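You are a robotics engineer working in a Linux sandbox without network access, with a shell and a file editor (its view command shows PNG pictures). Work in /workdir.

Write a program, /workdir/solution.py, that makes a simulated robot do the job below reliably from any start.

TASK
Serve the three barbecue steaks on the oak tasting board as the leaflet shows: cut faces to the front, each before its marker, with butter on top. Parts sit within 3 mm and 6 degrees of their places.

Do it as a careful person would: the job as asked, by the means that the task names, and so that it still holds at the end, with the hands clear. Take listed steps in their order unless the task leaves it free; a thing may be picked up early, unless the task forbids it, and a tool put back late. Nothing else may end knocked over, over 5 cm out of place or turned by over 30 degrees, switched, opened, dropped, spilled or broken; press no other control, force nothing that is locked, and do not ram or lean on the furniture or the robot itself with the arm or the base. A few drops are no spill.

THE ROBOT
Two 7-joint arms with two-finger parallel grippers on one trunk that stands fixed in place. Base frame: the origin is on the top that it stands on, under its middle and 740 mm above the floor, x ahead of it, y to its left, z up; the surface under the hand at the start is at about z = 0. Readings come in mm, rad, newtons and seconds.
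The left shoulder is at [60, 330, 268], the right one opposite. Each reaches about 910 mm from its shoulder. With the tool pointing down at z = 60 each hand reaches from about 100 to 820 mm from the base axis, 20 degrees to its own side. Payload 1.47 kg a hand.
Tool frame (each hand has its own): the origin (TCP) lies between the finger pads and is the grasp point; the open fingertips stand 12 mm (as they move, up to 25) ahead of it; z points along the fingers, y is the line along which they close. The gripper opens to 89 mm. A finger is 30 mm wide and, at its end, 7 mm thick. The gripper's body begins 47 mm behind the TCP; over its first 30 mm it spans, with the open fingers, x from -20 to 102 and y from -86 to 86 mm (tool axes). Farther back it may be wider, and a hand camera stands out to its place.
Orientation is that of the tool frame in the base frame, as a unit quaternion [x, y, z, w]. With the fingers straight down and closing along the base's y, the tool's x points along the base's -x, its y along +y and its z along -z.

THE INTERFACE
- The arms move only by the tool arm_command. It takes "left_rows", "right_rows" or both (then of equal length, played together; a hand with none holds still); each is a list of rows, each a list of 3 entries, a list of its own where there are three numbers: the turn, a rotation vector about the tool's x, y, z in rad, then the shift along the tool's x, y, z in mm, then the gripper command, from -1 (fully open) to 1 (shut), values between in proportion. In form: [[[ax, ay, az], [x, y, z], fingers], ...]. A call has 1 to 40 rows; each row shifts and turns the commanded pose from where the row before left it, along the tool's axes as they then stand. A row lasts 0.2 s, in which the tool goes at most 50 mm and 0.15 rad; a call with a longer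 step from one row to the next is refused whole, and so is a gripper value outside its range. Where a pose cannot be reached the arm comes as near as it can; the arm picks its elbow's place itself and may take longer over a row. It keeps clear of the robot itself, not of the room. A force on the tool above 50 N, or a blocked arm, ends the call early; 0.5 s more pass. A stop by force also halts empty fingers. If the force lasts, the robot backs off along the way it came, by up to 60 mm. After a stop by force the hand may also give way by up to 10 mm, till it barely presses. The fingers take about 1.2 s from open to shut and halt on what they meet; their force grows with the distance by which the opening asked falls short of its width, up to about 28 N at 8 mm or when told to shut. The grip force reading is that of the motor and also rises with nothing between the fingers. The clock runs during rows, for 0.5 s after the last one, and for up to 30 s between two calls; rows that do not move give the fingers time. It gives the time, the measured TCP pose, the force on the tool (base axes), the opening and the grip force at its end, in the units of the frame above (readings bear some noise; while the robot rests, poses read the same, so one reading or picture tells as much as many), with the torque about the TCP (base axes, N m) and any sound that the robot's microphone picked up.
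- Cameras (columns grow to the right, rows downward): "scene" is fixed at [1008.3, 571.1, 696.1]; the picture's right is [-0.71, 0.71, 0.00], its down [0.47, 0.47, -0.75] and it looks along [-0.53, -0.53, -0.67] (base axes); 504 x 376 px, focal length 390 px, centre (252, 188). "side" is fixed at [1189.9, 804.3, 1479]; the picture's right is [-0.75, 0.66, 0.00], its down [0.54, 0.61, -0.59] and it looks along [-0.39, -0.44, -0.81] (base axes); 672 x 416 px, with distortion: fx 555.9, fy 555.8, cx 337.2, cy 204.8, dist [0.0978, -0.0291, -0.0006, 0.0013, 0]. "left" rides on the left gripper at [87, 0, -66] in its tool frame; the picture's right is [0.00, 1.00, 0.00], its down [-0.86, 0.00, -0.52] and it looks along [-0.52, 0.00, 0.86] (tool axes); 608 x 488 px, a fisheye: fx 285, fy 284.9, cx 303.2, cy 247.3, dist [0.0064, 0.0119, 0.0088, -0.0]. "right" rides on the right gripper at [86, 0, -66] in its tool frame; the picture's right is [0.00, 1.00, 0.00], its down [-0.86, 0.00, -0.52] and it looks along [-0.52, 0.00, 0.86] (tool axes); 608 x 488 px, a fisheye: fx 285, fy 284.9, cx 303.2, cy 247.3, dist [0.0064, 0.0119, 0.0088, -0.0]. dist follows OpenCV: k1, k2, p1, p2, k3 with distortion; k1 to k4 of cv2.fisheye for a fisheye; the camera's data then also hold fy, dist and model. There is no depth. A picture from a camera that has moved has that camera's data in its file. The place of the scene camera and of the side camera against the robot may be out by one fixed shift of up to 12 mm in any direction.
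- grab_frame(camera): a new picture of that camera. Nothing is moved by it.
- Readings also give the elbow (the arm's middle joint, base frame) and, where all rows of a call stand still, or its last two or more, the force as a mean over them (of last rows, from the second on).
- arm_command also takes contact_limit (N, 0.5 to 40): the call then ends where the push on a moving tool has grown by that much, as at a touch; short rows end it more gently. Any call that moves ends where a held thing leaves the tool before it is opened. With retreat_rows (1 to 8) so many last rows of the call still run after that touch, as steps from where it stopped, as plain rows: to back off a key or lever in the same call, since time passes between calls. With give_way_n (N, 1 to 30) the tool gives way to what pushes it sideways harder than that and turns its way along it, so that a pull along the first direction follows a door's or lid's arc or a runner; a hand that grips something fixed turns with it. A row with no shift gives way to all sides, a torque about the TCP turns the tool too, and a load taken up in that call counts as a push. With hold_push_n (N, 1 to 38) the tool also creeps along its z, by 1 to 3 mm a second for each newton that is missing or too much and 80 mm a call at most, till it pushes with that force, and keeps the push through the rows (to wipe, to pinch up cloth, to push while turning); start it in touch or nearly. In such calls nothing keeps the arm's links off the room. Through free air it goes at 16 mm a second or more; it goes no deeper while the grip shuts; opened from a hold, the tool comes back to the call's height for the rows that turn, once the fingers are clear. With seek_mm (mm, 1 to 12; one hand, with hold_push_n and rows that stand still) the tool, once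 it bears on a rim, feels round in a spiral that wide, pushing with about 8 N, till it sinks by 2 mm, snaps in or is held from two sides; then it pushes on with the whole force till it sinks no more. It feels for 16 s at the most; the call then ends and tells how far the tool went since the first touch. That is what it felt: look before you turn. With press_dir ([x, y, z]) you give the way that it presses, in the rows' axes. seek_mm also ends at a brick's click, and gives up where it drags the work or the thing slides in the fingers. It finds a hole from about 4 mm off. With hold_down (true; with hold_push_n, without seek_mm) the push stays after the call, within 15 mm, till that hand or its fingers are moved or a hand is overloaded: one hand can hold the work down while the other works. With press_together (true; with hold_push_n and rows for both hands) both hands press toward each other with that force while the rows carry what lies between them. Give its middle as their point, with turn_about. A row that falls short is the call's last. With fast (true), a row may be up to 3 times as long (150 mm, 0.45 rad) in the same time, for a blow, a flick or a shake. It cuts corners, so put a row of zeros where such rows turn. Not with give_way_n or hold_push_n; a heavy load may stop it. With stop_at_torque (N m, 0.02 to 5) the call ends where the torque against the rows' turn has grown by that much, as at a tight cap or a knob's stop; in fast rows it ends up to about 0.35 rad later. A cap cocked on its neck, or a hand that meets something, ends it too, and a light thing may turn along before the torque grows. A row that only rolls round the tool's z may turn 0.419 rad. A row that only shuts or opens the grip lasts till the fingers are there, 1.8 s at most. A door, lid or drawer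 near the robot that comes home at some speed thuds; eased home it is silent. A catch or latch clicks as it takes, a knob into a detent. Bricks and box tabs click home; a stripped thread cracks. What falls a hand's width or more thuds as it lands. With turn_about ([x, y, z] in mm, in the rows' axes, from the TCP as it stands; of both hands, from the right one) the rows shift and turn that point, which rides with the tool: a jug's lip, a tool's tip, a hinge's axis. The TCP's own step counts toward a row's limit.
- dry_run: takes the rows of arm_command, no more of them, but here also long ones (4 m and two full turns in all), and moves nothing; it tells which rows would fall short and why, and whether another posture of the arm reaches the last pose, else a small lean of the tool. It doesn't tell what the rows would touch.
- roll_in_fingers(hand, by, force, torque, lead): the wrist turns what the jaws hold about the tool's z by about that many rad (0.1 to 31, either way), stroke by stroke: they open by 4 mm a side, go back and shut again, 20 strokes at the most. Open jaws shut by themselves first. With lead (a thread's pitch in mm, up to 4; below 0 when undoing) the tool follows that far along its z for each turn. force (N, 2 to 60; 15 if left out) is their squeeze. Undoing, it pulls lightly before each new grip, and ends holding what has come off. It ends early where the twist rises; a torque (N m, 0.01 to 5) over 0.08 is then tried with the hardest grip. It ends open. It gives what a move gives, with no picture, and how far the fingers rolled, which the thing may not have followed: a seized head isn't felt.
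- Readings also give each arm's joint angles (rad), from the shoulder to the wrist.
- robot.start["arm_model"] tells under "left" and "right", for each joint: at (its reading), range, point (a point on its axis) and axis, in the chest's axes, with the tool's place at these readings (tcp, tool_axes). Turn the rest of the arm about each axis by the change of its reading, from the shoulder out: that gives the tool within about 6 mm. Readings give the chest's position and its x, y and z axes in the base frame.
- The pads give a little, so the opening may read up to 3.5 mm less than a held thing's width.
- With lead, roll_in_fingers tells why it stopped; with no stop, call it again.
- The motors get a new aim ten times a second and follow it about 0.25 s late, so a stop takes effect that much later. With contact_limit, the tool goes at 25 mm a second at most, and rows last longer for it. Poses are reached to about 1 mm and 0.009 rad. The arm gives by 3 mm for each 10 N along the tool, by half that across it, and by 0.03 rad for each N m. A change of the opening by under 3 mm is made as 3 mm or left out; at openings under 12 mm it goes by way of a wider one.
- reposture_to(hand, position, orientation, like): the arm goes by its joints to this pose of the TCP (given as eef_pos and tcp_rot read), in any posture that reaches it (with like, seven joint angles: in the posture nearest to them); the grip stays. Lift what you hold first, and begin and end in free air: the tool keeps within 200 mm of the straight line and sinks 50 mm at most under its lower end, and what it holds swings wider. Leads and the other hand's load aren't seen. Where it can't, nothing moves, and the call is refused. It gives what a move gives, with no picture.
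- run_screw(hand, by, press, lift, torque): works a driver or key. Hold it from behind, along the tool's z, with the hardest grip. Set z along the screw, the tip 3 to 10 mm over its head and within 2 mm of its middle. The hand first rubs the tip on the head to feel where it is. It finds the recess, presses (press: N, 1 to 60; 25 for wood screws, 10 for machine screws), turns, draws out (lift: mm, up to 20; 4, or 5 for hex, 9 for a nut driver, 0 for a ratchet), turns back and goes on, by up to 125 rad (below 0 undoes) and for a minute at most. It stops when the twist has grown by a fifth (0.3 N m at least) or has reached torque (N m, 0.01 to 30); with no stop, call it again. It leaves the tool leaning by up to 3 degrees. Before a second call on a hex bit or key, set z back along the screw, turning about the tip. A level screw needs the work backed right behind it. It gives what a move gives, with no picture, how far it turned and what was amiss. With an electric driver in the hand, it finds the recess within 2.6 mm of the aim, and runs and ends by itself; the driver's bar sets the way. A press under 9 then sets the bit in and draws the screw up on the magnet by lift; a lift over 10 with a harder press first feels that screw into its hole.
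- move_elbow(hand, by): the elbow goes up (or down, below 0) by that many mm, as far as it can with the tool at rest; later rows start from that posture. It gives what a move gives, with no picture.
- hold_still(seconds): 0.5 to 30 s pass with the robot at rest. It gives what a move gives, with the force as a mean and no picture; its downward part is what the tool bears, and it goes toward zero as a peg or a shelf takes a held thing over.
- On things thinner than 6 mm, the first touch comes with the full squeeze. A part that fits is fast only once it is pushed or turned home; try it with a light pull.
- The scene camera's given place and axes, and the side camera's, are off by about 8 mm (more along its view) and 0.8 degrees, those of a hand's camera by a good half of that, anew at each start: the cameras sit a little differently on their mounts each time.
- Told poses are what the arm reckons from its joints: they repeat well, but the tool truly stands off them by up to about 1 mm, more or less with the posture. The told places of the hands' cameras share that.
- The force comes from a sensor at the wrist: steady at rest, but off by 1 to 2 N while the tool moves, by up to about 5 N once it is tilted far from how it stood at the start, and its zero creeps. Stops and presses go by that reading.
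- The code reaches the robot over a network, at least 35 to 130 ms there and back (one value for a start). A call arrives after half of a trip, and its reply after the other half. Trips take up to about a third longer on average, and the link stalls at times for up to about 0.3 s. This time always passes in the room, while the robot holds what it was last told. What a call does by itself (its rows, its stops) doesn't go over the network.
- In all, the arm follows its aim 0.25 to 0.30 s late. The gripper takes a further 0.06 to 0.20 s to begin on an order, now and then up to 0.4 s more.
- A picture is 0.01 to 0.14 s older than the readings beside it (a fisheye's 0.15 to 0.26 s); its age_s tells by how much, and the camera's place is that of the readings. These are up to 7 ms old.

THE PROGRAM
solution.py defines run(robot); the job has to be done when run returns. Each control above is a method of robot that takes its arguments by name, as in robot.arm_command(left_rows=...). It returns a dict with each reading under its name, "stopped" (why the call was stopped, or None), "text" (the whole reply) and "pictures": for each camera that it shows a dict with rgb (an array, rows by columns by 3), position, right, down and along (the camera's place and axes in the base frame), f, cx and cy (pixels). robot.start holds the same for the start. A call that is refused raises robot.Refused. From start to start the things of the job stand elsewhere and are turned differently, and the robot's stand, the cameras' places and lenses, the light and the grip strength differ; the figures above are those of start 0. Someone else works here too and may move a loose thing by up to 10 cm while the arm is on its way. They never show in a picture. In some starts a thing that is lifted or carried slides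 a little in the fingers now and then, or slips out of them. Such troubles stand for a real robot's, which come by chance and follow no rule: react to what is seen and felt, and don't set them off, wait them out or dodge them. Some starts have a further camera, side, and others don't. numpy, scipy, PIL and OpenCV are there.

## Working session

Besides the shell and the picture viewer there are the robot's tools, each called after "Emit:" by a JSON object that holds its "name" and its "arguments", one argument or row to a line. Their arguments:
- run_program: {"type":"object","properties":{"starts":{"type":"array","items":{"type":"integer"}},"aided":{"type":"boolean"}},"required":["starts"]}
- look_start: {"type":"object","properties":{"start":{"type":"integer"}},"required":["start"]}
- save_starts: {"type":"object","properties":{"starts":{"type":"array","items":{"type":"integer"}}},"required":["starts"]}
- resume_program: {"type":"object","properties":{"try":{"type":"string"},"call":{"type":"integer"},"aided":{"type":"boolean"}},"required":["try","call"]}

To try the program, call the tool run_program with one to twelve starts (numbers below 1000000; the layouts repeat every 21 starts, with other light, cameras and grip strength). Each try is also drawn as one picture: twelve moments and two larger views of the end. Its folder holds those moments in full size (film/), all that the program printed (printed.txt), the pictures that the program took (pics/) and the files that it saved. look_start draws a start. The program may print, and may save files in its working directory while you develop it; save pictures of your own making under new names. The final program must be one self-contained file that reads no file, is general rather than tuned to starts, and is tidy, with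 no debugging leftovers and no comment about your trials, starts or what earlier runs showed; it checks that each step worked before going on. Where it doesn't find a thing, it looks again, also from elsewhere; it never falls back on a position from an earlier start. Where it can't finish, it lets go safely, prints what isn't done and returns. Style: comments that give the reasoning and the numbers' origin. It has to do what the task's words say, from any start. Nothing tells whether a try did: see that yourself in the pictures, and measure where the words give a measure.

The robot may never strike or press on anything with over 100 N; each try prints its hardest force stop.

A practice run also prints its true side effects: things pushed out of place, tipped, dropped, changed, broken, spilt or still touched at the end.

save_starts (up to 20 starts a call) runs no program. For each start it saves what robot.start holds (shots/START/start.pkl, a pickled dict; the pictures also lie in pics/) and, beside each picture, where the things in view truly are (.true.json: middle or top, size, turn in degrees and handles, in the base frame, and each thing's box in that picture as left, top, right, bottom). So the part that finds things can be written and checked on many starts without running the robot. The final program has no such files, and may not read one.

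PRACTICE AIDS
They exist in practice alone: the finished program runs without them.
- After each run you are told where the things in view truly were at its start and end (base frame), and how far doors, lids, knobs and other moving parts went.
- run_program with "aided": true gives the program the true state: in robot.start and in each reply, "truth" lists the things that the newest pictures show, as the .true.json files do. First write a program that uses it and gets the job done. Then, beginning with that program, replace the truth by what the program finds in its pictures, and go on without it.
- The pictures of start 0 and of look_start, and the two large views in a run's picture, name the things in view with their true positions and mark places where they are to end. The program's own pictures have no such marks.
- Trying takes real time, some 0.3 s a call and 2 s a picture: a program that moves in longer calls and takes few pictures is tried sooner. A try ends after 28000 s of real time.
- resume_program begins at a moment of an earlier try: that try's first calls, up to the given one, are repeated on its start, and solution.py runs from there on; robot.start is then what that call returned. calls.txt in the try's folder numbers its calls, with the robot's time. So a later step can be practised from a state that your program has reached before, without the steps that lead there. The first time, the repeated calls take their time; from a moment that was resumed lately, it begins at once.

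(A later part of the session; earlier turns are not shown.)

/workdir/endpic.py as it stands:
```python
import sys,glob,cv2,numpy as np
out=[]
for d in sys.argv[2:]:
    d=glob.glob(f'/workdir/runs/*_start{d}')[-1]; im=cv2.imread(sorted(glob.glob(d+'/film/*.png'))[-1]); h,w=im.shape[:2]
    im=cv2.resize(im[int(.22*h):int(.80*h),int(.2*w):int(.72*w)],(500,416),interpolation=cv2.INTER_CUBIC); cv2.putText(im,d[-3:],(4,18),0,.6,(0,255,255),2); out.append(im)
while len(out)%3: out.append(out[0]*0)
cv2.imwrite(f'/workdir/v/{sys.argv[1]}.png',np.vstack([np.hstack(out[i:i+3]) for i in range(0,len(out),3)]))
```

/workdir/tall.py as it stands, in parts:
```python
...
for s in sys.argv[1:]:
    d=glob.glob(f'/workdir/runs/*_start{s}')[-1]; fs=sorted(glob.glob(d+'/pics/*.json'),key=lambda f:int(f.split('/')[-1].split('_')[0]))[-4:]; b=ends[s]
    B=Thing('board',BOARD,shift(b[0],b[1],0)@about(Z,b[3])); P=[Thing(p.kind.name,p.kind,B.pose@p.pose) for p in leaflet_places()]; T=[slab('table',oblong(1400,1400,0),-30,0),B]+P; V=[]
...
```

Emit:
{"name": "run_program", "arguments": {
  "starts": [370,371,372,373,374,375,376,377,378,379,380]
}}

```text
start 370: the program ran to its end; ended at 1308 s after 852 calls; force stops 0; side effects: none; picture: runs/040_start370/film.png
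truly, at the start (base frame, mm): oak tasting board middle [535.0, -3.0, 11.0], turned 94.0 degrees; cast iron dish middle [512.0, -400.0, 18.0], turned 90.0 degrees; rare steak middle [550.0, 320.0, 24.0], turned 90.0 degrees; herb butter round middle [675.0, 221.0, 16.0], turned -124.0 degrees; rare marker middle [415.0, -240.0, 43.0], turned 90.0 degrees; barbecue sauce dip middle [641.0, -323.0, 25.0], turned -73.0 degrees; cast iron dish middle [512.0, -320.0, 18.0], turned 90.0 degrees; medium steak middle [550.0, 400.0, 24.0], turned 90.0 degrees; herb butter round middle [450.0, 352.0, 16.0], turned 101.0 degrees; medium marker middle [415.0, -400.0, 43.0], turned 90.0 degrees; chili flakes dip middle [644.0, -249.0, 25.0], turned 80.0 degrees; cast iron dish middle [512.0, -240.0, 18.0], turned 90.0 degrees; well done steak middle [550.0, 240.0, 24.0], turned 90.0 degrees; herb butter round middle [354.0, 302.0, 7.0], turned -20.0 degrees; well done marker middle [415.0, -320.0, 43.0], turned 90.0 degrees; horseradish dip middle [600.0, -475.0, 16.0], turned 91.0 degrees
truly, at the end (base frame, mm): oak tasting board middle [535.0, -3.0, 11.0], turned 94.0 degrees; cast iron dish middle [526.0, -46.0, 24.0], turned 93.0 degrees; rare steak middle [531.0, -125.0, 34.0], turned 94.0 degrees; herb butter round middle [526.0, -127.0, 55.0], turned -170.0 degrees; rare marker middle [457.0, -130.0, 38.0], turned 94.0 degrees; barbecue sauce dip middle [617.0, -120.0, 30.0], turned -56.0 degrees; cast iron dish middle [531.0, -125.0, 24.0], turned 94.0 degrees; medium steak middle [526.0, -46.0, 34.0], turned 94.0 degrees; herb butter round middle [519.0, -46.0, 55.0], turned 15.0 degrees; medium marker middle [452.0, -50.0, 38.0], turned -86.0 degrees; chili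 flakes dip middle [611.0, -40.0, 30.0], turned 96.0 degrees; cast iron dish middle [520.0, 34.0, 24.0], turned 94.0 degrees; well done steak middle [520.0, 34.0, 34.0], turned 94.0 degrees; herb butter round middle [515.0, 34.0, 55.0], turned -41.0 degrees; well done marker middle [447.0, 30.0, 38.0], turned 94.0 degrees; horseradish dip middle [606.0, 40.0, 30.0], turned 136.0 degrees
the rare steak is not where it was
All parts are in their places.

start 371: the program ran to its end; ended at 1257 s after 763 calls; force stops 0; side effects: none; picture: runs/040_start371/film.png
truly, at the start (base frame, mm): oak tasting board middle [513.0, 40.0, 11.0], turned 88.0 degrees; cast iron dish middle [462.0, -350.0, 18.0], turned 90.0 degrees; rare steak middle [486.0, 381.0, 24.0], turned 95.0 degrees; herb butter round middle [560.0, 254.0, 16.0], turned 99.0 degrees; rare marker middle [365.0, -190.0, 43.0], turned 90.0 degrees; barbecue sauce dip middle [575.0, -297.0, 25.0], turned 35.0 degrees; cast iron dish middle [462.0, -270.0, 18.0], turned 90.0 degrees; medium steak middle [500.0, 450.0, 24.0], turned 90.0 degrees; herb butter round middle [582.0, 352.0, 16.0], turned 36.0 degrees; medium marker middle [365.0, -350.0, 43.0], turned 90.0 degrees; chili flakes dip middle [575.0, -190.0, 25.0], turned 90.0 degrees; cast iron dish middle [462.0, -190.0, 18.0], turned 90.0 degrees; well done steak middle [496.0, 263.0, 24.0], turned -95.0 degrees; herb butter round middle [573.0, 423.0, 16.0], turned -123.0 degrees; well done marker middle [365.0, -270.0, 43.0], turned 90.0 degrees; horseradish dip middle [488.0, -429.0, 16.0], turned -173.0 degrees
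truly, at the end (base frame, mm): oak tasting board middle [513.0, 40.0, 11.0], turned 88.0 degrees; cast iron dish middle [498.0, -82.0, 24.0], turned 89.0 degrees; rare steak middle [498.0, -82.0, 34.0], turned 89.0 degrees; herb butter round middle [493.0, -82.0, 55.0], turned 69.0 degrees; rare marker middle [422.0, -80.0, 38.0], turned 88.0 degrees; barbecue sauce dip middle [584.0, -85.0, 30.0], turned 48.0 degrees; cast iron dish middle [500.0, -2.0, 24.0], turned 88.0 degrees; medium steak middle [500.0, -2.0, 34.0], turned 89.0 degrees; herb butter round middle [497.0, 78.0, 55.0], turned -5.0 degrees; medium marker middle [426.0, 1.0, 38.0], turned -92.0 degrees; chili flakes dip middle [586.0, -4.0, 30.0], turned 108.0 degrees; cast iron dish middle [502.0, 78.0, 24.0], turned 89.0 degrees; well done steak middle [501.0, 78.0, 34.0], turned 89.0 degrees; herb butter round middle [495.0, -3.0, 55.0], turned -178.0 degrees; well done marker middle [428.0, 80.0, 38.0], turned 89.0 degrees; horseradish dip middle [588.0, 75.0, 30.0], turned -136.0 degrees
All parts are in their places.

start 372: the program ran to its end; ended at 1668 s after 992 calls; force stops 0; side effects: none; picture: runs/040_start372/film.png
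truly, at the start (base frame, mm): oak tasting board middle [536.0, -8.0, 11.0], turned 93.0 degrees; cast iron dish middle [512.0, -400.0, 18.0], turned 90.0 degrees; rare steak middle [537.0, 334.0, 24.0], turned 96.0 degrees; herb butter round middle [654.0, 209.0, 12.0], turned 9.0 degrees; rare marker middle [415.0, -240.0, 43.0], turned 90.0 degrees; barbecue sauce dip middle [639.0, -304.0, 25.0], turned 178.0 degrees; cast iron dish middle [512.0, -320.0, 18.0], turned 90.0 degrees; medium steak middle [529.0, 413.0, 24.0], turned 96.0 degrees; herb butter round middle [652.0, 368.0, 16.0], turned 116.0 degrees; medium marker middle [415.0, -400.0, 43.0], turned 90.0 degrees; chili flakes dip middle [598.0, -388.0, 25.0], turned -88.0 degrees; cast iron dish middle [512.0, -240.0, 18.0], turned 90.0 degrees; well done steak middle [532.0, 235.0, 24.0], turned 111.0 degrees; herb butter round middle [642.0, 277.0, 16.0], turned -128.0 degrees; well done marker middle [415.0, -320.0, 43.0], turned 90.0 degrees; horseradish dip middle [587.0, -472.0, 16.0], turned -90.0 degrees
truly, at the end (base frame, mm): oak tasting board middle [536.0, -8.0, 11.0], turned 93.0 degrees; cast iron dish middle [526.0, -51.0, 24.0], turned 93.0 degrees; rare steak middle [530.0, -131.0, 34.0], turned 93.0 degrees; herb butter round middle [517.0, 29.0, 55.0], turned -162.0 degrees; rare marker middle [457.0, -135.0, 38.0], turned 93.0 degrees; barbecue sauce dip middle [615.0, -127.0, 30.0], turned -155.0 degrees; cast iron dish middle [530.0, -131.0, 24.0], turned 93.0 degrees; medium steak middle [526.0, -50.0, 34.0], turned 93.0 degrees; herb butter round middle [521.0, -53.0, 55.0], turned 75.0 degrees; medium marker middle [452.0, -55.0, 38.0], turned -87.0 degrees; chili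 flakes dip middle [611.0, -46.0, 30.0], turned -50.0 degrees; cast iron dish middle [521.0, 29.0, 24.0], turned 93.0 degrees; well done steak middle [522.0, 29.0, 34.0], turned 94.0 degrees; herb butter round middle [525.0, -131.0, 55.0], turned -153.0 degrees; well done marker middle [448.0, 25.0, 38.0], turned 93.0 degrees; horseradish dip middle [607.0, 33.0, 30.0], turned -44.0 degrees
the rare steak slipped out of the fingers
there is no way to move the rare steak
the chili dip slipped out of the fingers
All parts are in their places.

start 373: the program ran to its end; ended at 1175 s after 742 calls; force stops 0; side effects: none; picture: runs/040_start373/film.png
truly, at the start (base frame, mm): oak tasting board middle [475.0, -57.0, 11.0], turned 87.0 degrees; cast iron dish middle [522.0, -487.0, 18.0], turned 10.0 degrees; rare steak middle [562.0, 260.0, 24.0], turned 88.0 degrees; herb butter round middle [653.0, 403.0, 7.0], turned -152.0 degrees; rare marker middle [415.0, -290.0, 43.0], turned 90.0 degrees; barbecue sauce dip middle [630.0, -385.0, 25.0], turned 140.0 degrees; cast iron dish middle [512.0, -370.0, 18.0], turned 90.0 degrees; medium steak middle [564.0, 340.0, 24.0], turned 88.0 degrees; herb butter round middle [353.0, 316.0, 7.0], turned -48.0 degrees; medium marker middle [415.0, -450.0, 43.0], turned 90.0 degrees; chili flakes dip middle [627.0, -303.0, 25.0], turned -58.0 degrees; cast iron dish middle [512.0, -290.0, 18.0], turned 90.0 degrees; well done steak middle [531.0, 166.0, 24.0], turned -57.0 degrees; herb butter round middle [688.0, 301.0, 16.0], turned 150.0 degrees; well done marker middle [415.0, -370.0, 43.0], turned 90.0 degrees; horseradish dip middle [688.0, -505.0, 20.0], turned 66.0 degrees
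truly, at the end (base frame, mm): oak tasting board middle [475.0, -57.0, 11.0], turned 87.0 degrees; cast iron dish middle [466.0, -18.0, 24.0], turned 87.0 degrees; rare steak middle [458.0, -178.0, 34.0], turned 87.0 degrees; herb butter round middle [461.0, -18.0, 55.0], turned 87.0 degrees; rare marker middle [384.0, -175.0, 38.0], turned 87.0 degrees; barbecue sauce dip middle [544.0, -182.0, 30.0], turned 163.0 degrees; cast iron dish middle [461.0, -98.0, 24.0], turned 87.0 degrees; medium steak middle [461.0, -98.0, 34.0], turned 87.0 degrees; herb butter round middle [453.0, -179.0, 55.0], turned -53.0 degrees; medium marker middle [388.0, -94.0, 38.0], turned -93.0 degrees; chili flakes dip middle [548.0, -102.0, 30.0], turned -41.0 degrees; cast iron dish middle [458.0, -178.0, 24.0], turned 88.0 degrees; well done steak middle [465.0, -19.0, 34.0], turned 88.0 degrees; herb butter round middle [457.0, -99.0, 55.0], turned 110.0 degrees; well done marker middle [391.0, -15.0, 38.0], turned -93.0 degrees; horseradish dip middle [551.0, -22.0, 30.0], turned 102.0 degrees
All parts are in their places.

start 374: the program ran to its end; ended at 1380 s after 793 calls; force stops 0; side effects: none; picture: runs/040_start374/film.png
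truly, at the start (base frame, mm): oak tasting board middle [531.0, -9.0, 11.0], turned 88.0 degrees; cast iron dish middle [512.0, -400.0, 18.0], turned 90.0 degrees; rare steak middle [550.0, 320.0, 24.0], turned 90.0 degrees; herb butter round middle [692.0, 194.0, 7.0], turned -87.0 degrees; rare marker middle [415.0, -240.0, 43.0], turned 90.0 degrees; barbecue sauce dip middle [625.0, -320.0, 25.0], turned 90.0 degrees; cast iron dish middle [512.0, -320.0, 18.0], turned 90.0 degrees; medium steak middle [524.0, 408.0, 24.0], turned 99.0 degrees; herb butter round middle [590.0, 383.0, 16.0], turned 96.0 degrees; medium marker middle [415.0, -400.0, 43.0], turned 90.0 degrees; chili flakes dip middle [616.0, -258.0, 25.0], turned 83.0 degrees; cast iron dish middle [485.0, -239.0, 18.0], turned 79.0 degrees; well done steak middle [550.0, 240.0, 24.0], turned 90.0 degrees; herb butter round middle [632.0, 313.0, 16.0], turned -116.0 degrees; well done marker middle [415.0, -320.0, 43.0], turned 90.0 degrees; horseradish dip middle [617.0, -469.0, 16.0], turned 50.0 degrees
truly, at the end (base frame, mm): oak tasting board middle [530.0, -17.0, 11.0], turned 88.0 degrees; cast iron dish middle [519.0, 21.0, 24.0], turned 88.0 degrees; rare steak middle [514.0, -138.0, 34.0], turned 88.0 degrees; herb butter round middle [515.0, 21.0, 55.0], turned -80.0 degrees; rare marker middle [441.0, -136.0, 38.0], turned 88.0 degrees; barbecue sauce dip middle [600.0, -142.0, 30.0], turned 148.0 degrees; cast iron dish middle [516.0, -58.0, 24.0], turned 88.0 degrees; medium steak middle [518.0, -59.0, 34.0], turned 88.0 degrees; herb butter round middle [510.0, -139.0, 55.0], turned 52.0 degrees; medium marker middle [443.0, -56.0, 38.0], turned -92.0 degrees; chili flakes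 dip middle [603.0, -62.0, 30.0], turned 101.0 degrees; cast iron dish middle [514.0, -139.0, 24.0], turned 88.0 degrees; well done steak middle [519.0, 21.0, 34.0], turned 88.0 degrees; herb butter round middle [513.0, -59.0, 55.0], turned -158.0 degrees; well done marker middle [446.0, 24.0, 38.0], turned 88.0 degrees; horseradish dip middle [605.0, 19.0, 30.0], turned 85.0 degrees
All parts are in their places.

start 375: the program ran to its end; ended at 1309 s after 813 calls; force stops 0; side effects: none; picture: runs/040_start375/film.png
truly, at the start (base frame, mm): oak tasting board middle [476.0, -1.0, 11.0], turned 91.0 degrees; cast iron dish middle [538.0, -457.0, 16.0], turned -10.0 degrees; rare steak middle [550.0, 320.0, 24.0], turned 90.0 degrees; herb butter round middle [656.0, 116.0, 7.0], turned -127.0 degrees; rare marker middle [415.0, -240.0, 43.0], turned 90.0 degrees; barbecue sauce dip middle [632.0, -386.0, 25.0], turned -100.0 degrees; cast iron dish middle [499.0, -336.0, 18.0], turned 3.0 degrees; medium steak middle [550.0, 400.0, 24.0], turned 90.0 degrees; herb butter round middle [687.0, 333.0, 12.0], turned 76.0 degrees; medium marker middle [415.0, -400.0, 43.0], turned 90.0 degrees; chili flakes dip middle [640.0, -228.0, 25.0], turned -142.0 degrees; cast iron dish middle [512.0, -240.0, 18.0], turned 90.0 degrees; well done steak middle [548.0, 231.0, 24.0], turned -161.0 degrees; herb butter round middle [659.0, 383.0, 16.0], turned 173.0 degrees; well done marker middle [415.0, -320.0, 43.0], turned 90.0 degrees; horseradish dip middle [667.0, -482.0, 16.0], turned 23.0 degrees
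truly, at the end (base frame, mm): oak tasting board middle [476.0, -1.0, 11.0], turned 91.0 degrees; cast iron dish middle [466.0, -123.0, 24.0], turned 91.0 degrees; rare steak middle [466.0, -125.0, 34.0], turned 92.0 degrees; herb butter round middle [460.0, -43.0, 55.0], turned -172.0 degrees; rare marker middle [392.0, -124.0, 38.0], turned 91.0 degrees; barbecue sauce dip middle [552.0, -121.0, 30.0], turned -68.0 degrees; cast iron dish middle [465.0, 37.0, 24.0], turned 91.0 degrees; medium steak middle [465.0, -43.0, 34.0], turned 91.0 degrees; herb butter round middle [459.0, 37.0, 55.0], turned 72.0 degrees; medium marker middle [389.0, -44.0, 38.0], turned -89.0 degrees; chili flakes dip middle [551.0, -42.0, 30.0], turned -123.0 degrees; cast iron dish middle [465.0, -43.0, 24.0], turned 91.0 degrees; well done steak middle [463.0, 38.0, 34.0], turned 91.0 degrees; herb butter round middle [461.0, -124.0, 55.0], turned 110.0 degrees; well done marker middle [390.0, 37.0, 38.0], turned 91.0 degrees; horseradish dip middle [550.0, 38.0, 30.0], turned 16.0 degrees
the dish is not where it was
All parts are in their places.

start 376: the program ran to its end; ended at 1097 s after 715 calls; force stops 0; side effects: none; picture: runs/040_start376/film.png
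truly, at the start (base frame, mm): oak tasting board middle [501.0, -10.0, 11.0], turned 89.0 degrees; cast iron dish middle [504.0, -479.0, 14.0], turned 5.0 degrees; rare steak middle [550.0, 320.0, 24.0], turned 90.0 degrees; herb butter round middle [640.0, 240.0, 16.0], turned 90.0 degrees; rare marker middle [415.0, -246.0, 43.0], turned 92.0 degrees; barbecue sauce dip middle [628.0, -319.0, 25.0], turned 92.0 degrees; cast iron dish middle [497.0, -355.0, 18.0], turned -27.0 degrees; medium steak middle [550.0, 400.0, 24.0], turned 90.0 degrees; herb butter round middle [414.0, 324.0, 16.0], turned -109.0 degrees; medium marker middle [421.0, -406.0, 43.0], turned 92.0 degrees; chili flakes dip middle [625.0, -239.0, 25.0], turned 92.0 degrees; cast iron dish middle [512.0, -243.0, 18.0], turned 92.0 degrees; well done steak middle [538.0, 220.0, 24.0], turned -53.0 degrees; herb butter round middle [469.0, 404.0, 16.0], turned 25.0 degrees; well done marker middle [418.0, -326.0, 43.0], turned 92.0 degrees; horseradish dip middle [603.0, -414.0, 25.0], turned -16.0 degrees
truly, at the end (base frame, mm): oak tasting board middle [501.0, -10.0, 11.0], turned 89.0 degrees; cast iron dish middle [489.0, -52.0, 24.0], turned 89.0 degrees; rare steak middle [488.0, -132.0, 34.0], turned 89.0 degrees; herb butter round middle [483.0, -133.0, 55.0], turned 55.0 degrees; rare marker middle [414.0, -131.0, 38.0], turned 89.0 degrees; barbecue sauce dip middle [574.0, -133.0, 30.0], turned 114.0 degrees; cast iron dish middle [490.0, 28.0, 24.0], turned -91.0 degrees; medium steak middle [489.0, -53.0, 34.0], turned 90.0 degrees; herb butter round middle [484.0, -52.0, 55.0], turned -178.0 degrees; medium marker middle [416.0, -51.0, 38.0], turned -91.0 degrees; chili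 flakes dip middle [574.0, -53.0, 30.0], turned 100.0 degrees; cast iron dish middle [488.0, -132.0, 24.0], turned 89.0 degrees; well done steak middle [490.0, 28.0, 34.0], turned 90.0 degrees; herb butter round middle [486.0, 27.0, 55.0], turned -1.0 degrees; well done marker middle [414.0, 29.0, 38.0], turned -91.0 degrees; horseradish dip middle [576.0, 27.0, 30.0], turned 34.0 degrees
All parts are in their places.

start 377: the program ran to its end; ended at 1396 s after 860 calls; force stops 0; side effects: none; picture: runs/040_start377/film.png
truly, at the start (base frame, mm): oak tasting board middle [512.0, -15.0, 11.0], turned -151.0 degrees; cast iron dish middle [538.0, -477.0, 14.0], turned -23.0 degrees; rare steak middle [550.0, 320.0, 24.0], turned 90.0 degrees; herb butter round middle [624.0, 187.0, 7.0], turned -40.0 degrees; rare marker middle [415.0, -240.0, 43.0], turned 90.0 degrees; barbecue sauce dip middle [625.0, -320.0, 25.0], turned 90.0 degrees; cast iron dish middle [512.0, -320.0, 18.0], turned 90.0 degrees; medium steak middle [537.0, 405.0, 24.0], turned 68.0 degrees; herb butter round middle [489.0, 306.0, 16.0], turned -180.0 degrees; medium marker middle [415.0, -400.0, 43.0], turned 90.0 degrees; chili flakes dip middle [625.0, -240.0, 25.0], turned 90.0 degrees; cast iron dish middle [512.0, -240.0, 18.0], turned 90.0 degrees; well done steak middle [550.0, 240.0, 24.0], turned 90.0 degrees; herb butter round middle [632.0, 337.0, 16.0], turned -134.0 degrees; well done marker middle [415.0, -320.0, 43.0], turned 90.0 degrees; horseradish dip middle [697.0, -334.0, 20.0], turned -98.0 degrees
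truly, at the end (base frame, mm): oak tasting board middle [512.0, -15.0, 11.0], turned -151.0 degrees; cast iron dish middle [484.0, -43.0, 24.0], turned -151.0 degrees; rare steak middle [625.0, 34.0, 34.0], turned -152.0 degrees; herb butter round middle [487.0, -48.0, 55.0], turned 13.0 degrees; rare marker middle [660.0, -32.0, 38.0], turned 29.0 degrees; barbecue sauce dip middle [583.0, 109.0, 30.0], turned 67.0 degrees; cast iron dish middle [625.0, 34.0, 24.0], turned 29.0 degrees; medium steak middle [555.0, -6.0, 34.0], turned -151.0 degrees; herb butter round middle [627.0, 29.0, 55.0], turned 163.0 degrees; medium marker middle [591.0, -70.0, 38.0], turned -152.0 degrees; chili flakes dip middle [513.0, 71.0, 30.0], turned 52.0 degrees; cast iron dish middle [554.0, -5.0, 24.0], turned 28.0 degrees; well done steak middle [485.0, -44.0, 34.0], turned -151.0 degrees; herb butter round middle [556.0, -10.0, 55.0], turned -176.0 degrees; well done marker middle [521.0, -110.0, 38.0], turned 29.0 degrees; horseradish dip middle [443.0, 31.0, 30.0], turned -6.0 degrees
All parts are in their places.

start 378: the program ran to its end; ended at 1176 s after 786 calls; force stops 0; side effects: none; picture: runs/040_start378/film.png
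truly, at the start (base frame, mm): oak tasting board middle [495.0, 10.0, 11.0], turned 88.0 degrees; cast iron dish middle [565.0, -464.0, 15.0], turned 27.0 degrees; rare steak middle [550.0, 320.0, 24.0], turned 90.0 degrees; herb butter round middle [661.0, 227.0, 16.0], turned 126.0 degrees; rare marker middle [415.0, -240.0, 43.0], turned 90.0 degrees; barbecue sauce dip middle [610.0, -346.0, 25.0], turned -172.0 degrees; cast iron dish middle [512.0, -320.0, 18.0], turned 90.0 degrees; medium steak middle [550.0, 400.0, 24.0], turned 90.0 degrees; herb butter round middle [483.0, 254.0, 16.0], turned 158.0 degrees; medium marker middle [415.0, -400.0, 43.0], turned 90.0 degrees; chili flakes dip middle [625.0, -240.0, 25.0], turned 90.0 degrees; cast iron dish middle [512.0, -240.0, 18.0], turned 90.0 degrees; well done steak middle [550.0, 240.0, 24.0], turned 90.0 degrees; herb butter round middle [690.0, 384.0, 11.0], turned -109.0 degrees; well done marker middle [415.0, -320.0, 43.0], turned 90.0 degrees; horseradish dip middle [658.0, -419.0, 25.0], turned 63.0 degrees
truly, at the end (base frame, mm): oak tasting board middle [495.0, 10.0, 11.0], turned 88.0 degrees; cast iron dish middle [485.0, 48.0, 24.0], turned 88.0 degrees; rare steak middle [480.0, -113.0, 34.0], turned 88.0 degrees; herb butter round middle [478.0, -32.0, 55.0], turned 100.0 degrees; rare marker middle [404.0, -109.0, 38.0], turned 88.0 degrees; barbecue sauce dip middle [566.0, -115.0, 30.0], turned -147.0 degrees; cast iron dish middle [479.0, -112.0, 24.0], turned 88.0 degrees; medium steak middle [482.0, -32.0, 34.0], turned 88.0 degrees; herb butter round middle [475.0, -112.0, 55.0], turned 138.0 degrees; medium marker middle [409.0, -29.0, 38.0], turned -92.0 degrees; chili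 flakes dip middle [568.0, -35.0, 30.0], turned 122.0 degrees; cast iron dish middle [482.0, -32.0, 24.0], turned 88.0 degrees; well done steak middle [485.0, 48.0, 34.0], turned 88.0 degrees; herb butter round middle [479.0, 48.0, 55.0], turned 171.0 degrees; well done marker middle [410.0, 51.0, 38.0], turned 88.0 degrees; horseradish dip middle [571.0, 45.0, 30.0], turned 110.0 degrees
All parts are in their places.

start 379: the program ran to its end; ended at 1270 s after 820 calls; force stops 0; side effects: none; picture: runs/040_start379/film.png
truly, at the start (base frame, mm): oak tasting board middle [514.0, 38.0, 11.0], turned -14.0 degrees; cast iron dish middle [517.0, -447.0, 18.0], turned 161.0 degrees; rare steak middle [550.0, 320.0, 24.0], turned 90.0 degrees; herb butter round middle [659.0, 446.0, 12.0], turned 98.0 degrees; rare marker middle [417.0, -248.0, 43.0], turned 90.0 degrees; barbecue sauce dip middle [628.0, -327.0, 25.0], turned 90.0 degrees; cast iron dish middle [515.0, -328.0, 18.0], turned 90.0 degrees; medium steak middle [550.0, 400.0, 24.0], turned 90.0 degrees; herb butter round middle [650.0, 265.0, 16.0], turned 15.0 degrees; medium marker middle [418.0, -408.0, 43.0], turned 90.0 degrees; chili flakes dip middle [627.0, -247.0, 25.0], turned 90.0 degrees; cast iron dish middle [514.0, -248.0, 18.0], turned 90.0 degrees; well done steak middle [550.0, 240.0, 24.0], turned 90.0 degrees; herb butter round middle [354.0, 398.0, 7.0], turned 84.0 degrees; well done marker middle [418.0, -328.0, 43.0], turned 90.0 degrees; horseradish dip middle [682.0, -405.0, 25.0], turned -25.0 degrees
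truly, at the end (base frame, mm): oak tasting board middle [511.0, 39.0, 11.0], turned -15.0 degrees; cast iron dish middle [551.0, 42.0, 24.0], turned 165.0 degrees; rare steak middle [396.0, 82.0, 34.0], turned -15.0 degrees; herb butter round middle [552.0, 45.0, 55.0], turned 22.0 degrees; rare marker middle [415.0, 154.0, 38.0], turned -15.0 degrees; barbecue sauce dip middle [374.0, 0.0, 30.0], turned 144.0 degrees; cast iron dish middle [396.0, 82.0, 24.0], turned 165.0 degrees; medium steak middle [473.0, 62.0, 34.0], turned -15.0 degrees; herb butter round middle [398.0, 87.0, 55.0], turned -21.0 degrees; medium marker middle [492.0, 134.0, 38.0], turned 165.0 degrees; chili flakes dip middle [451.0, -21.0, 30.0], turned 133.0 degrees; cast iron dish middle [473.0, 62.0, 24.0], turned 165.0 degrees; well done steak middle [551.0, 41.0, 34.0], turned -15.0 degrees; herb butter round middle [475.0, 66.0, 55.0], turned 16.0 degrees; well done marker middle [570.0, 113.0, 38.0], turned -15.0 degrees; horseradish dip middle [529.0, -42.0, 30.0], turned 34.0 degrees
the medium steak is not where it was
All parts are in their places.

start 380: the program ran to its end; ended at 1218 s after 799 calls; force stops 0; side effects: none; picture: runs/040_start380/film.png
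truly, at the start (base frame, mm): oak tasting board middle [476.0, -4.0, 11.0], turned 92.0 degrees; cast iron dish middle [498.0, -438.0, 18.0], turned -109.0 degrees; rare steak middle [555.0, 320.0, 24.0], turned 93.0 degrees; herb butter round middle [484.0, 231.0, 16.0], turned -31.0 degrees; rare marker middle [424.0, -235.0, 43.0], turned 86.0 degrees; barbecue sauce dip middle [643.0, -322.0, 25.0], turned 65.0 degrees; cast iron dish middle [515.0, -322.0, 18.0], turned 86.0 degrees; medium steak middle [558.0, 408.0, 24.0], turned 152.0 degrees; herb butter round middle [621.0, 298.0, 16.0], turned 163.0 degrees; medium marker middle [413.0, -395.0, 43.0], turned 86.0 degrees; chili flakes dip middle [634.0, -251.0, 25.0], turned 86.0 degrees; cast iron dish middle [521.0, -242.0, 18.0], turned 86.0 degrees; well done steak middle [560.0, 240.0, 24.0], turned 93.0 degrees; herb butter round middle [692.0, 330.0, 12.0], turned -46.0 degrees; well done marker middle [419.0, -315.0, 43.0], turned 86.0 degrees; horseradish dip middle [692.0, -409.0, 21.0], turned 180.0 degrees
truly, at the end (base frame, mm): oak tasting board middle [476.0, -4.0, 11.0], turned 92.0 degrees; cast iron dish middle [465.0, -47.0, 24.0], turned -87.0 degrees; rare steak middle [469.0, -125.0, 34.0], turned 92.0 degrees; herb butter round middle [460.0, -47.0, 55.0], turned 1.0 degrees; rare marker middle [394.0, -129.0, 38.0], turned 92.0 degrees; barbecue sauce dip middle [554.0, -123.0, 30.0], turned 83.0 degrees; cast iron dish middle [469.0, -127.0, 24.0], turned 92.0 degrees; medium steak middle [466.0, -47.0, 34.0], turned 92.0 degrees; herb butter round middle [464.0, -127.0, 55.0], turned 152.0 degrees; medium marker middle [393.0, -49.0, 38.0], turned -88.0 degrees; chili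 flakes dip middle [551.0, -43.0, 30.0], turned 101.0 degrees; cast iron dish middle [462.0, 33.0, 24.0], turned 93.0 degrees; well done steak middle [463.0, 33.0, 34.0], turned 93.0 degrees; herb butter round middle [456.0, 33.0, 55.0], turned -130.0 degrees; well done marker middle [389.0, 30.0, 38.0], turned 92.0 degrees; horseradish dip middle [547.0, 38.0, 30.0], turned -159.0 degrees
the butter slipped out of the fingers
All parts are in their places.
```

```bash
cd /workdir && export OMP_NUM_THREADS=1 OPENBLAS_NUM_THREADS=1 && cmp solution.py v/solution_040.txt && tail -1 ends.txt | cut -c1-20 && cat >> ends.txt <<'E'
370 535,-3,11,94 | 526,-46,24,93 531,-125,34,94 526,-127,55,0 457,-130,38,94 617,-120,30,0 531,-125,24,94 526,-46,34,94 519,-46,55,0 452,-50,38,-86 611,-40,30,0 520,34,24,94 520,34,34,94 515,34,55,0 447,30,38,94 606,40,30,0
371 513,40,11,88 | 498,-82,24,89 498,-82,34,89 493,-82,55,0 422,-80,38,88 584,-85,30,0 500,-2,24,88 500,-2,34,89 497,78,55,0 426,1,38,-92 586,-4,30,0 502,78,24,89 501,78,34,89 495,-3,55,0 428,80,38,89 588,75,30,0
372 536,-8,11,93 | 526,-51,24,93 530,-131,34,93 517,29,55,0 457,-135,38,93 615,-127,30,0 530,-131,24,93 526,-50,34,93 521,-53,55,0 452,-55,38,-87 611,-46,30,0 521,29,24,93 522,29,34,94 525,-131,55,0 448,25,38,93 607,33,30,0
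373 475,-57,11,87 | 466,-18,24,87 458,-178,34,87 461,-18,55,0 384,-175,38,87 544,-182,30,0 461,-98,24,87 461,-98,34,87 453,-179,55,0 388,-94,38,-93 548,-102,30,0 458,-178,24,88 465,-19,34,88 457,-99,55,0 391,-15,38,-93 551,-22,30,0
374 530,-17,11,88 | 519,21,24,88 514,-138,34,88 515,21,55,0 441,-136,38,88 600,-142,30,0 516,-58,24,88 518,-59,34,88 510,-139,55,0 443,-56,38,-92 603,-62,30,0 514,-139,24,88 519,21,34,88 513,-59,55,0 446,24,38,88 605,19,30,0
375 476,-1,11,91 | 466,-123,24,91 466,-125,34,92 460,-43,55,0 392,-124,38,91 552,-121,30,0 465,37,24,91 465,-43,34,91 459,37,55,0 389,-44,38,-89 551,-42,30,0 465,-43,24,91 463,38,34,91 461,-124,55,0 390,37,38,91 550,38,30,0
376 501,-10,11,89 | 489,-52,24,89 488,-132,34,89 483,-133,55,0 414,-131,38,89 574,-133,30,0 490,28,24,-91 489,-53,34,90 484,-52,55,0 416,-51,38,-91 574,-53,30,0 488,-132,24,89 490,28,34,90 486,27,55,0 414,29,38,-91 576,27,30,0
377 512,-15,11,-151 | 484,-43,24,-151 625,34,34,-152 487,-48,55,0 660,-32,38,29 583,109,30,0 625,34,24,29 555,-6,34,-151 627,29,55,0 591,-70,38,-152 513,71,30,0 554,-5,24,28 485,-44,34,-151 556,-10,55,0 521,-110,38,29 443,31,30,0
378 495,10,11,88 | 485,48,24,88 480,-113,34,88 478,-32,55,0 404,-109,38,88 566,-115,30,0 479,-112,24,88 482,-32,34,88 475,-112,55,0 409,-29,38,-92 568,-35,30,0 482,-32,24,88 485,48,34,88 479,48,55,0 410,51,38,88 571,45,30,0
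379 511,39,11,-15 | 551,42,24,165 396,82,34,-15 552,45,55,0 415,154,38,-15 374,0,30,0 396,82,24,165 473,62,34,-15 398,87,55,0 492,134,38,165 451,-21,30,0 473,62,24,165 551,41,34,-15 475,66,55,0 570,113,38,-15 529,-42,30,0
380 476,-4,11,92 | 465,-47,24,-87 469,-125,34,92 460,-47,55,0 394,-129,38,92 554,-123,30,0 469,-127,24,92 466,-47,34,92 464,-127,55,0 393,-49,38,-88 551,-43,30,0 462,33,24,93 463,33,34,93 456,33,55,0 389,30,38,92 547,38,30,0
E
python ends.py 370; sed -i "s#d=glob.glob(f'/workdir/runs/\*_start{s}')\[-1\]#d=sorted(glob.glob(f'/workdir/runs/*_start{s}'))[-1]#" tall.py; grep -n glob endpic.py; python tall.py 370 371 372 373 374 375 376 377 378 379 380; python endpic.py e370 370 371 372 373 374 375; python endpic.py e376 376 377 378 379 380
```

```text
369 540,-6,11,88 | 5
370 dish 0.5/1 steak 0.5/0 butter 1.7/0 marker 1.0/0 dip 0.5/0 | unrefined worst 2.0
371 dish 0.3/0 steak 1.2/0 butter 1.0/0 marker 2.0/0 dip 0.6/0 | unrefined worst 1.7
372 dish 0.7/0 steak 1.1/1 butter 1.8/0 marker 1.4/0 dip 0.9/0 | unrefined worst 2.2
373 dish 0.7/1 steak 0.9/1 butter 1.3/0 marker 0.7/0 dip 0.5/0 | unrefined worst 1.7
374 dish 0.9/0 steak 1.5/0 butter 1.6/0 marker 1.1/0 dip 0.7/0 | unrefined worst 1.6
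375 dish 1.0/0 steak 2.2/1 butter 1.1/0 marker 2.0/0 dip 0.8/0 | unrefined worst 1.8
376 dish 0.2/0 steak 1.0/1 butter 1.6/0 marker 1.8/0 dip 0.8/0 | unrefined worst 1.9
377 dish 0.5/1 steak 1.4/1 butter 1.2/0 marker 2.1/1 dip 1.0/0 | unrefined worst 1.5
378 dish 0.2/0 steak 1.2/0 butter 1.0/0 marker 1.4/0 dip 0.8/0 | unrefined worst 1.9
379 dish 0.7/0 steak 0.5/0 butter 1.2/0 marker 0.7/0 dip 0.8/0 | unrefined worst 1.3
380 dish 0.5/0 steak 1.6/0 butter 0.9/0 marker 1.8/0 dip 1.2/0 | unrefined worst 2.2
dish mean [-0.   -0.03] sd [0.27 0.35]
steak mean [-0.05 -0.04] sd [0.64 0.58]
butter mean [-0.23 -0.17] sd [0.63 0.66]
marker mean [0.22 0.12] sd [0.45 0.96]
dip mean [0.03 0.11] sd [0.38 0.41]
1:import sys,glob,cv2,numpy as np
4:    d=glob.glob(f'/workdir/runs/*_start{d}')[-1]; im=cv2.imread(sorted(glob.glob(d+'/film/*.png'))[-1]); h,w=im.shape[:2]
370 4 views: bottle 1.8 mm 2.3 deg (0.50) | mill 1.1 mm 1.1 deg (0.46) | brush 1.2 mm 0.4 deg (0.49)
371 4 views: bottle 0.8 mm 1.6 deg (0.38) | mill 0.6 mm 0.5 deg (0.38) | brush 1.2 mm 0.2 deg (0.44)
372 4 views: bottle 1.5 mm 1.9 deg (0.57) | mill 0.5 mm 1.1 deg (0.56) | brush 0.6 mm 0.5 deg (0.57)
373 4 views: bottle 1.1 mm 2.2 deg (0.55) | mill 0.4 mm 1.1 deg (0.52) | brush 0.6 mm 0.2 deg (0.53)
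374 4 views: bottle 1.2 mm 2.8 deg (0.55) | mill 0.8 mm 1.1 deg (0.51) | brush 0.5 mm 0.3 deg (0.60)
375 4 views: bottle 2.5 mm 3.6 deg (0.55) | mill 1.6 mm 1.3 deg (0.47) | brush 0.9 mm 0.4 deg (0.51)
376 4 views: bottle 1.0 mm 1.4 deg (0.53) | mill 0.4 mm 0.4 deg (0.53) | brush 0.2 mm 0.4 deg (0.54)
377 4 views: bottle 0.9 mm 3.0 deg (0.53) | mill 0.7 mm 1.0 deg (0.53) | brush 1.7 mm 0.8 deg (0.64)
378 4 views: bottle 0.6 mm 3.4 deg (0.48) | mill 0.9 mm 1.2 deg (0.47) | brush 0.3 mm 0.9 deg (0.51)
379 4 views: bottle 0.9 mm 1.1 deg (0.60) | mill 0.6 mm 1.0 deg (0.63) | brush 0.8 mm 0.1 deg (0.57)
380 4 views: bottle 0.6 mm 1.5 deg (0.44) | mill 0.7 mm 0.7 deg (0.44) | brush 1.5 mm 0.1 deg (0.58)
```

View /workdir/v/e370.png

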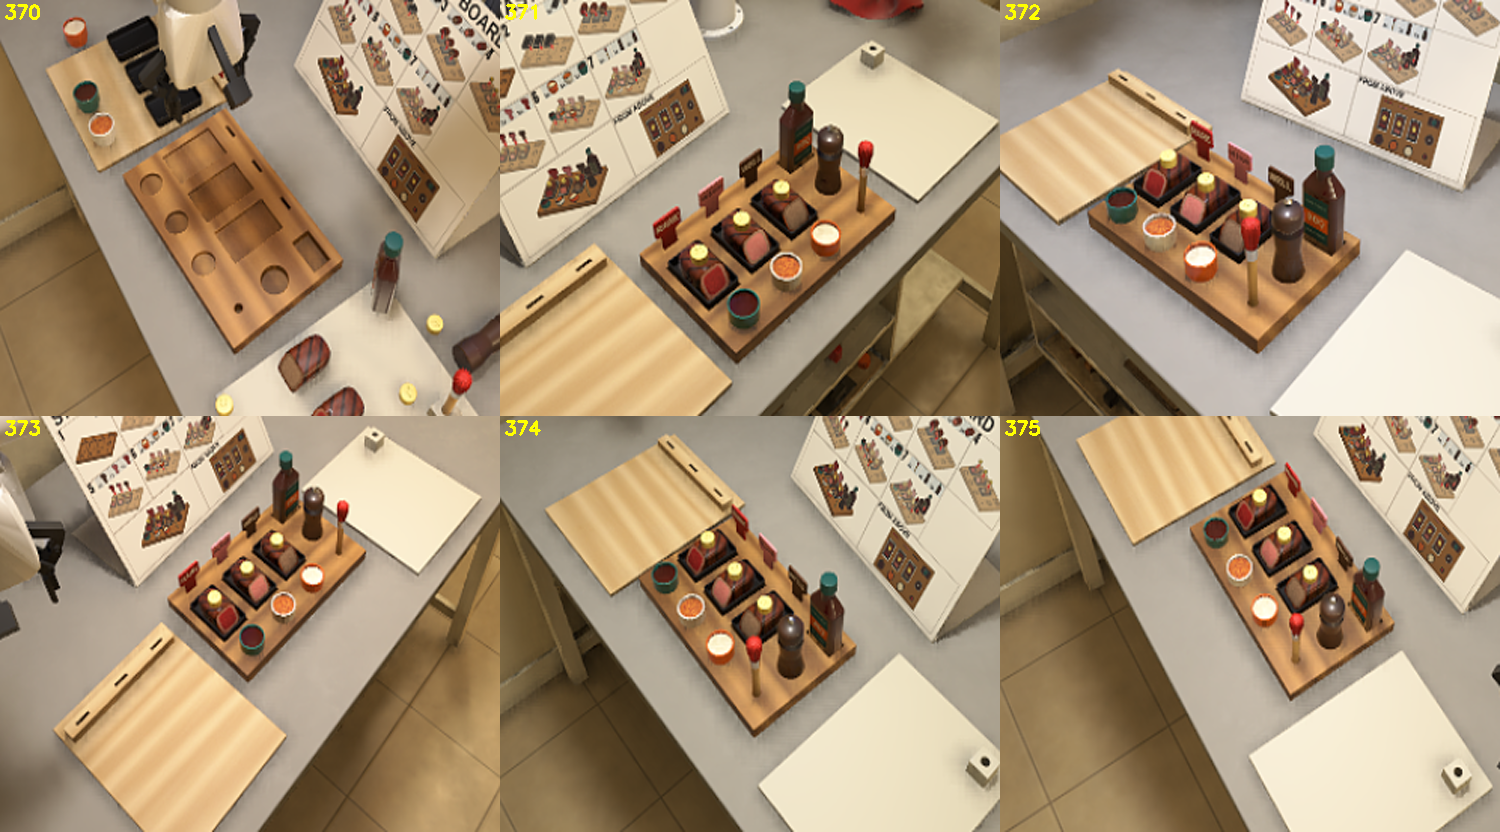

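View /workdir/v/e376.png

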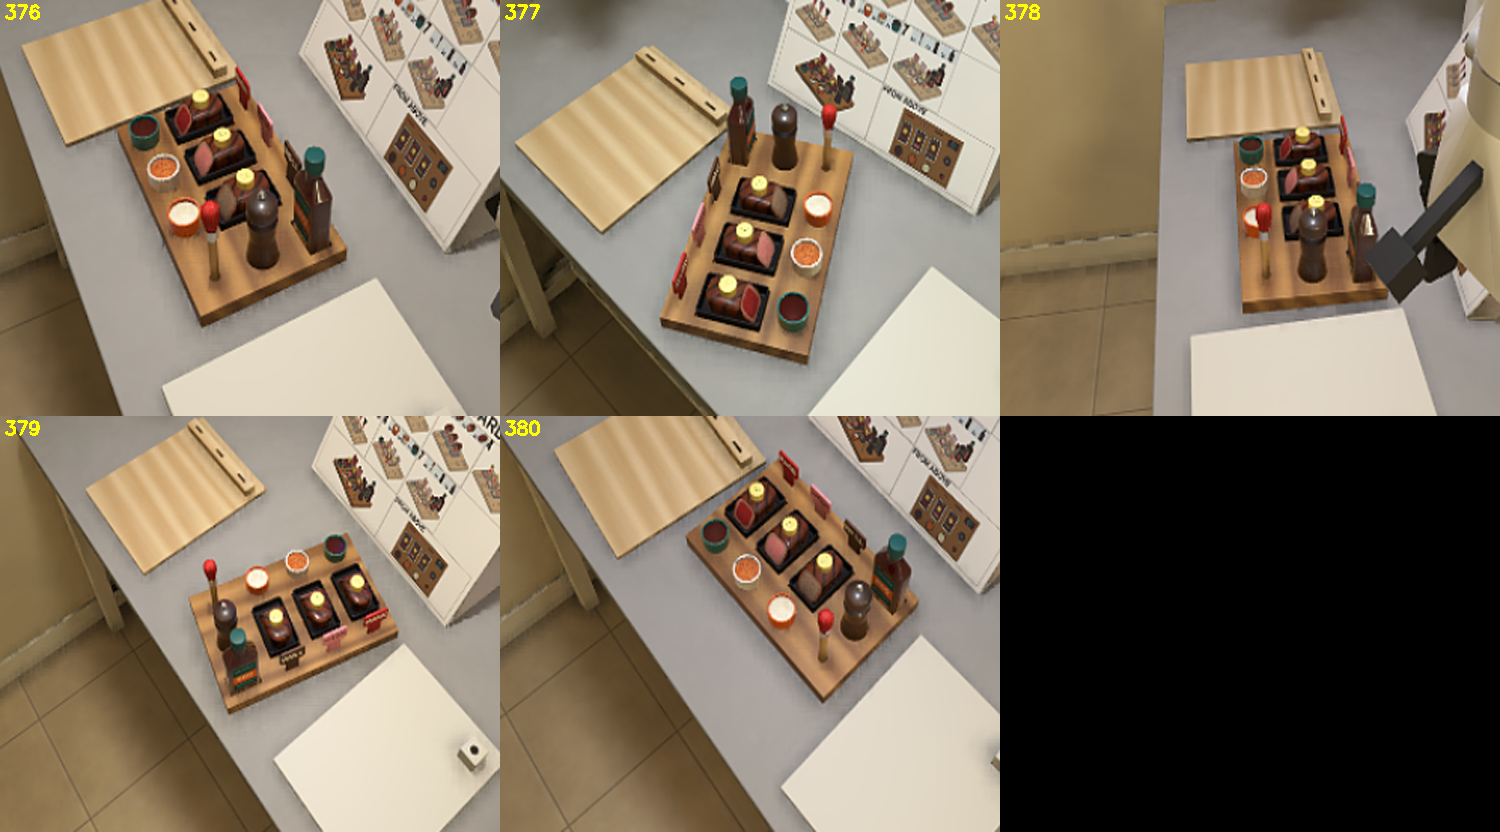

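```bash
cd /workdir && cmp solution.py v/solution_040.txt && echo same && ls -d runs/*start370 && cat endpic.py && ls runs/040_start370 && wc -l solution.py && tail -n 30 runs/040_start370/printed.txt
```

```text
same
runs/038_start370
runs/039_start370
runs/040_start370
import sys,glob,cv2,numpy as np
out=[]
for d in sys.argv[2:]:
    d=glob.glob(f'/workdir/runs/*_start{d}')[-1]; im=cv2.imread(sorted(glob.glob(d+'/film/*.png'))[-1]); h,w=im.shape[:2]
    im=cv2.resize(im[int(.22*h):int(.80*h),int(.2*w):int(.72*w)],(500,416),interpolation=cv2.INTER_CUBIC); cv2.putText(im,d[-3:],(4,18),0,.6,(0,255,255),2); out.append(im)
while len(out)%3: out.append(out[0]*0)
cv2.imwrite(f'/workdir/v/{sys.argv[1]}.png',np.vstack([np.hstack(out[i:i+3]) for i in range(0,len(out),3)]))
calls.txt
film
film.png
pics
printed.txt
solution.py
2130 solution.py
the rare steak is not where it was
All parts are in their places.
```

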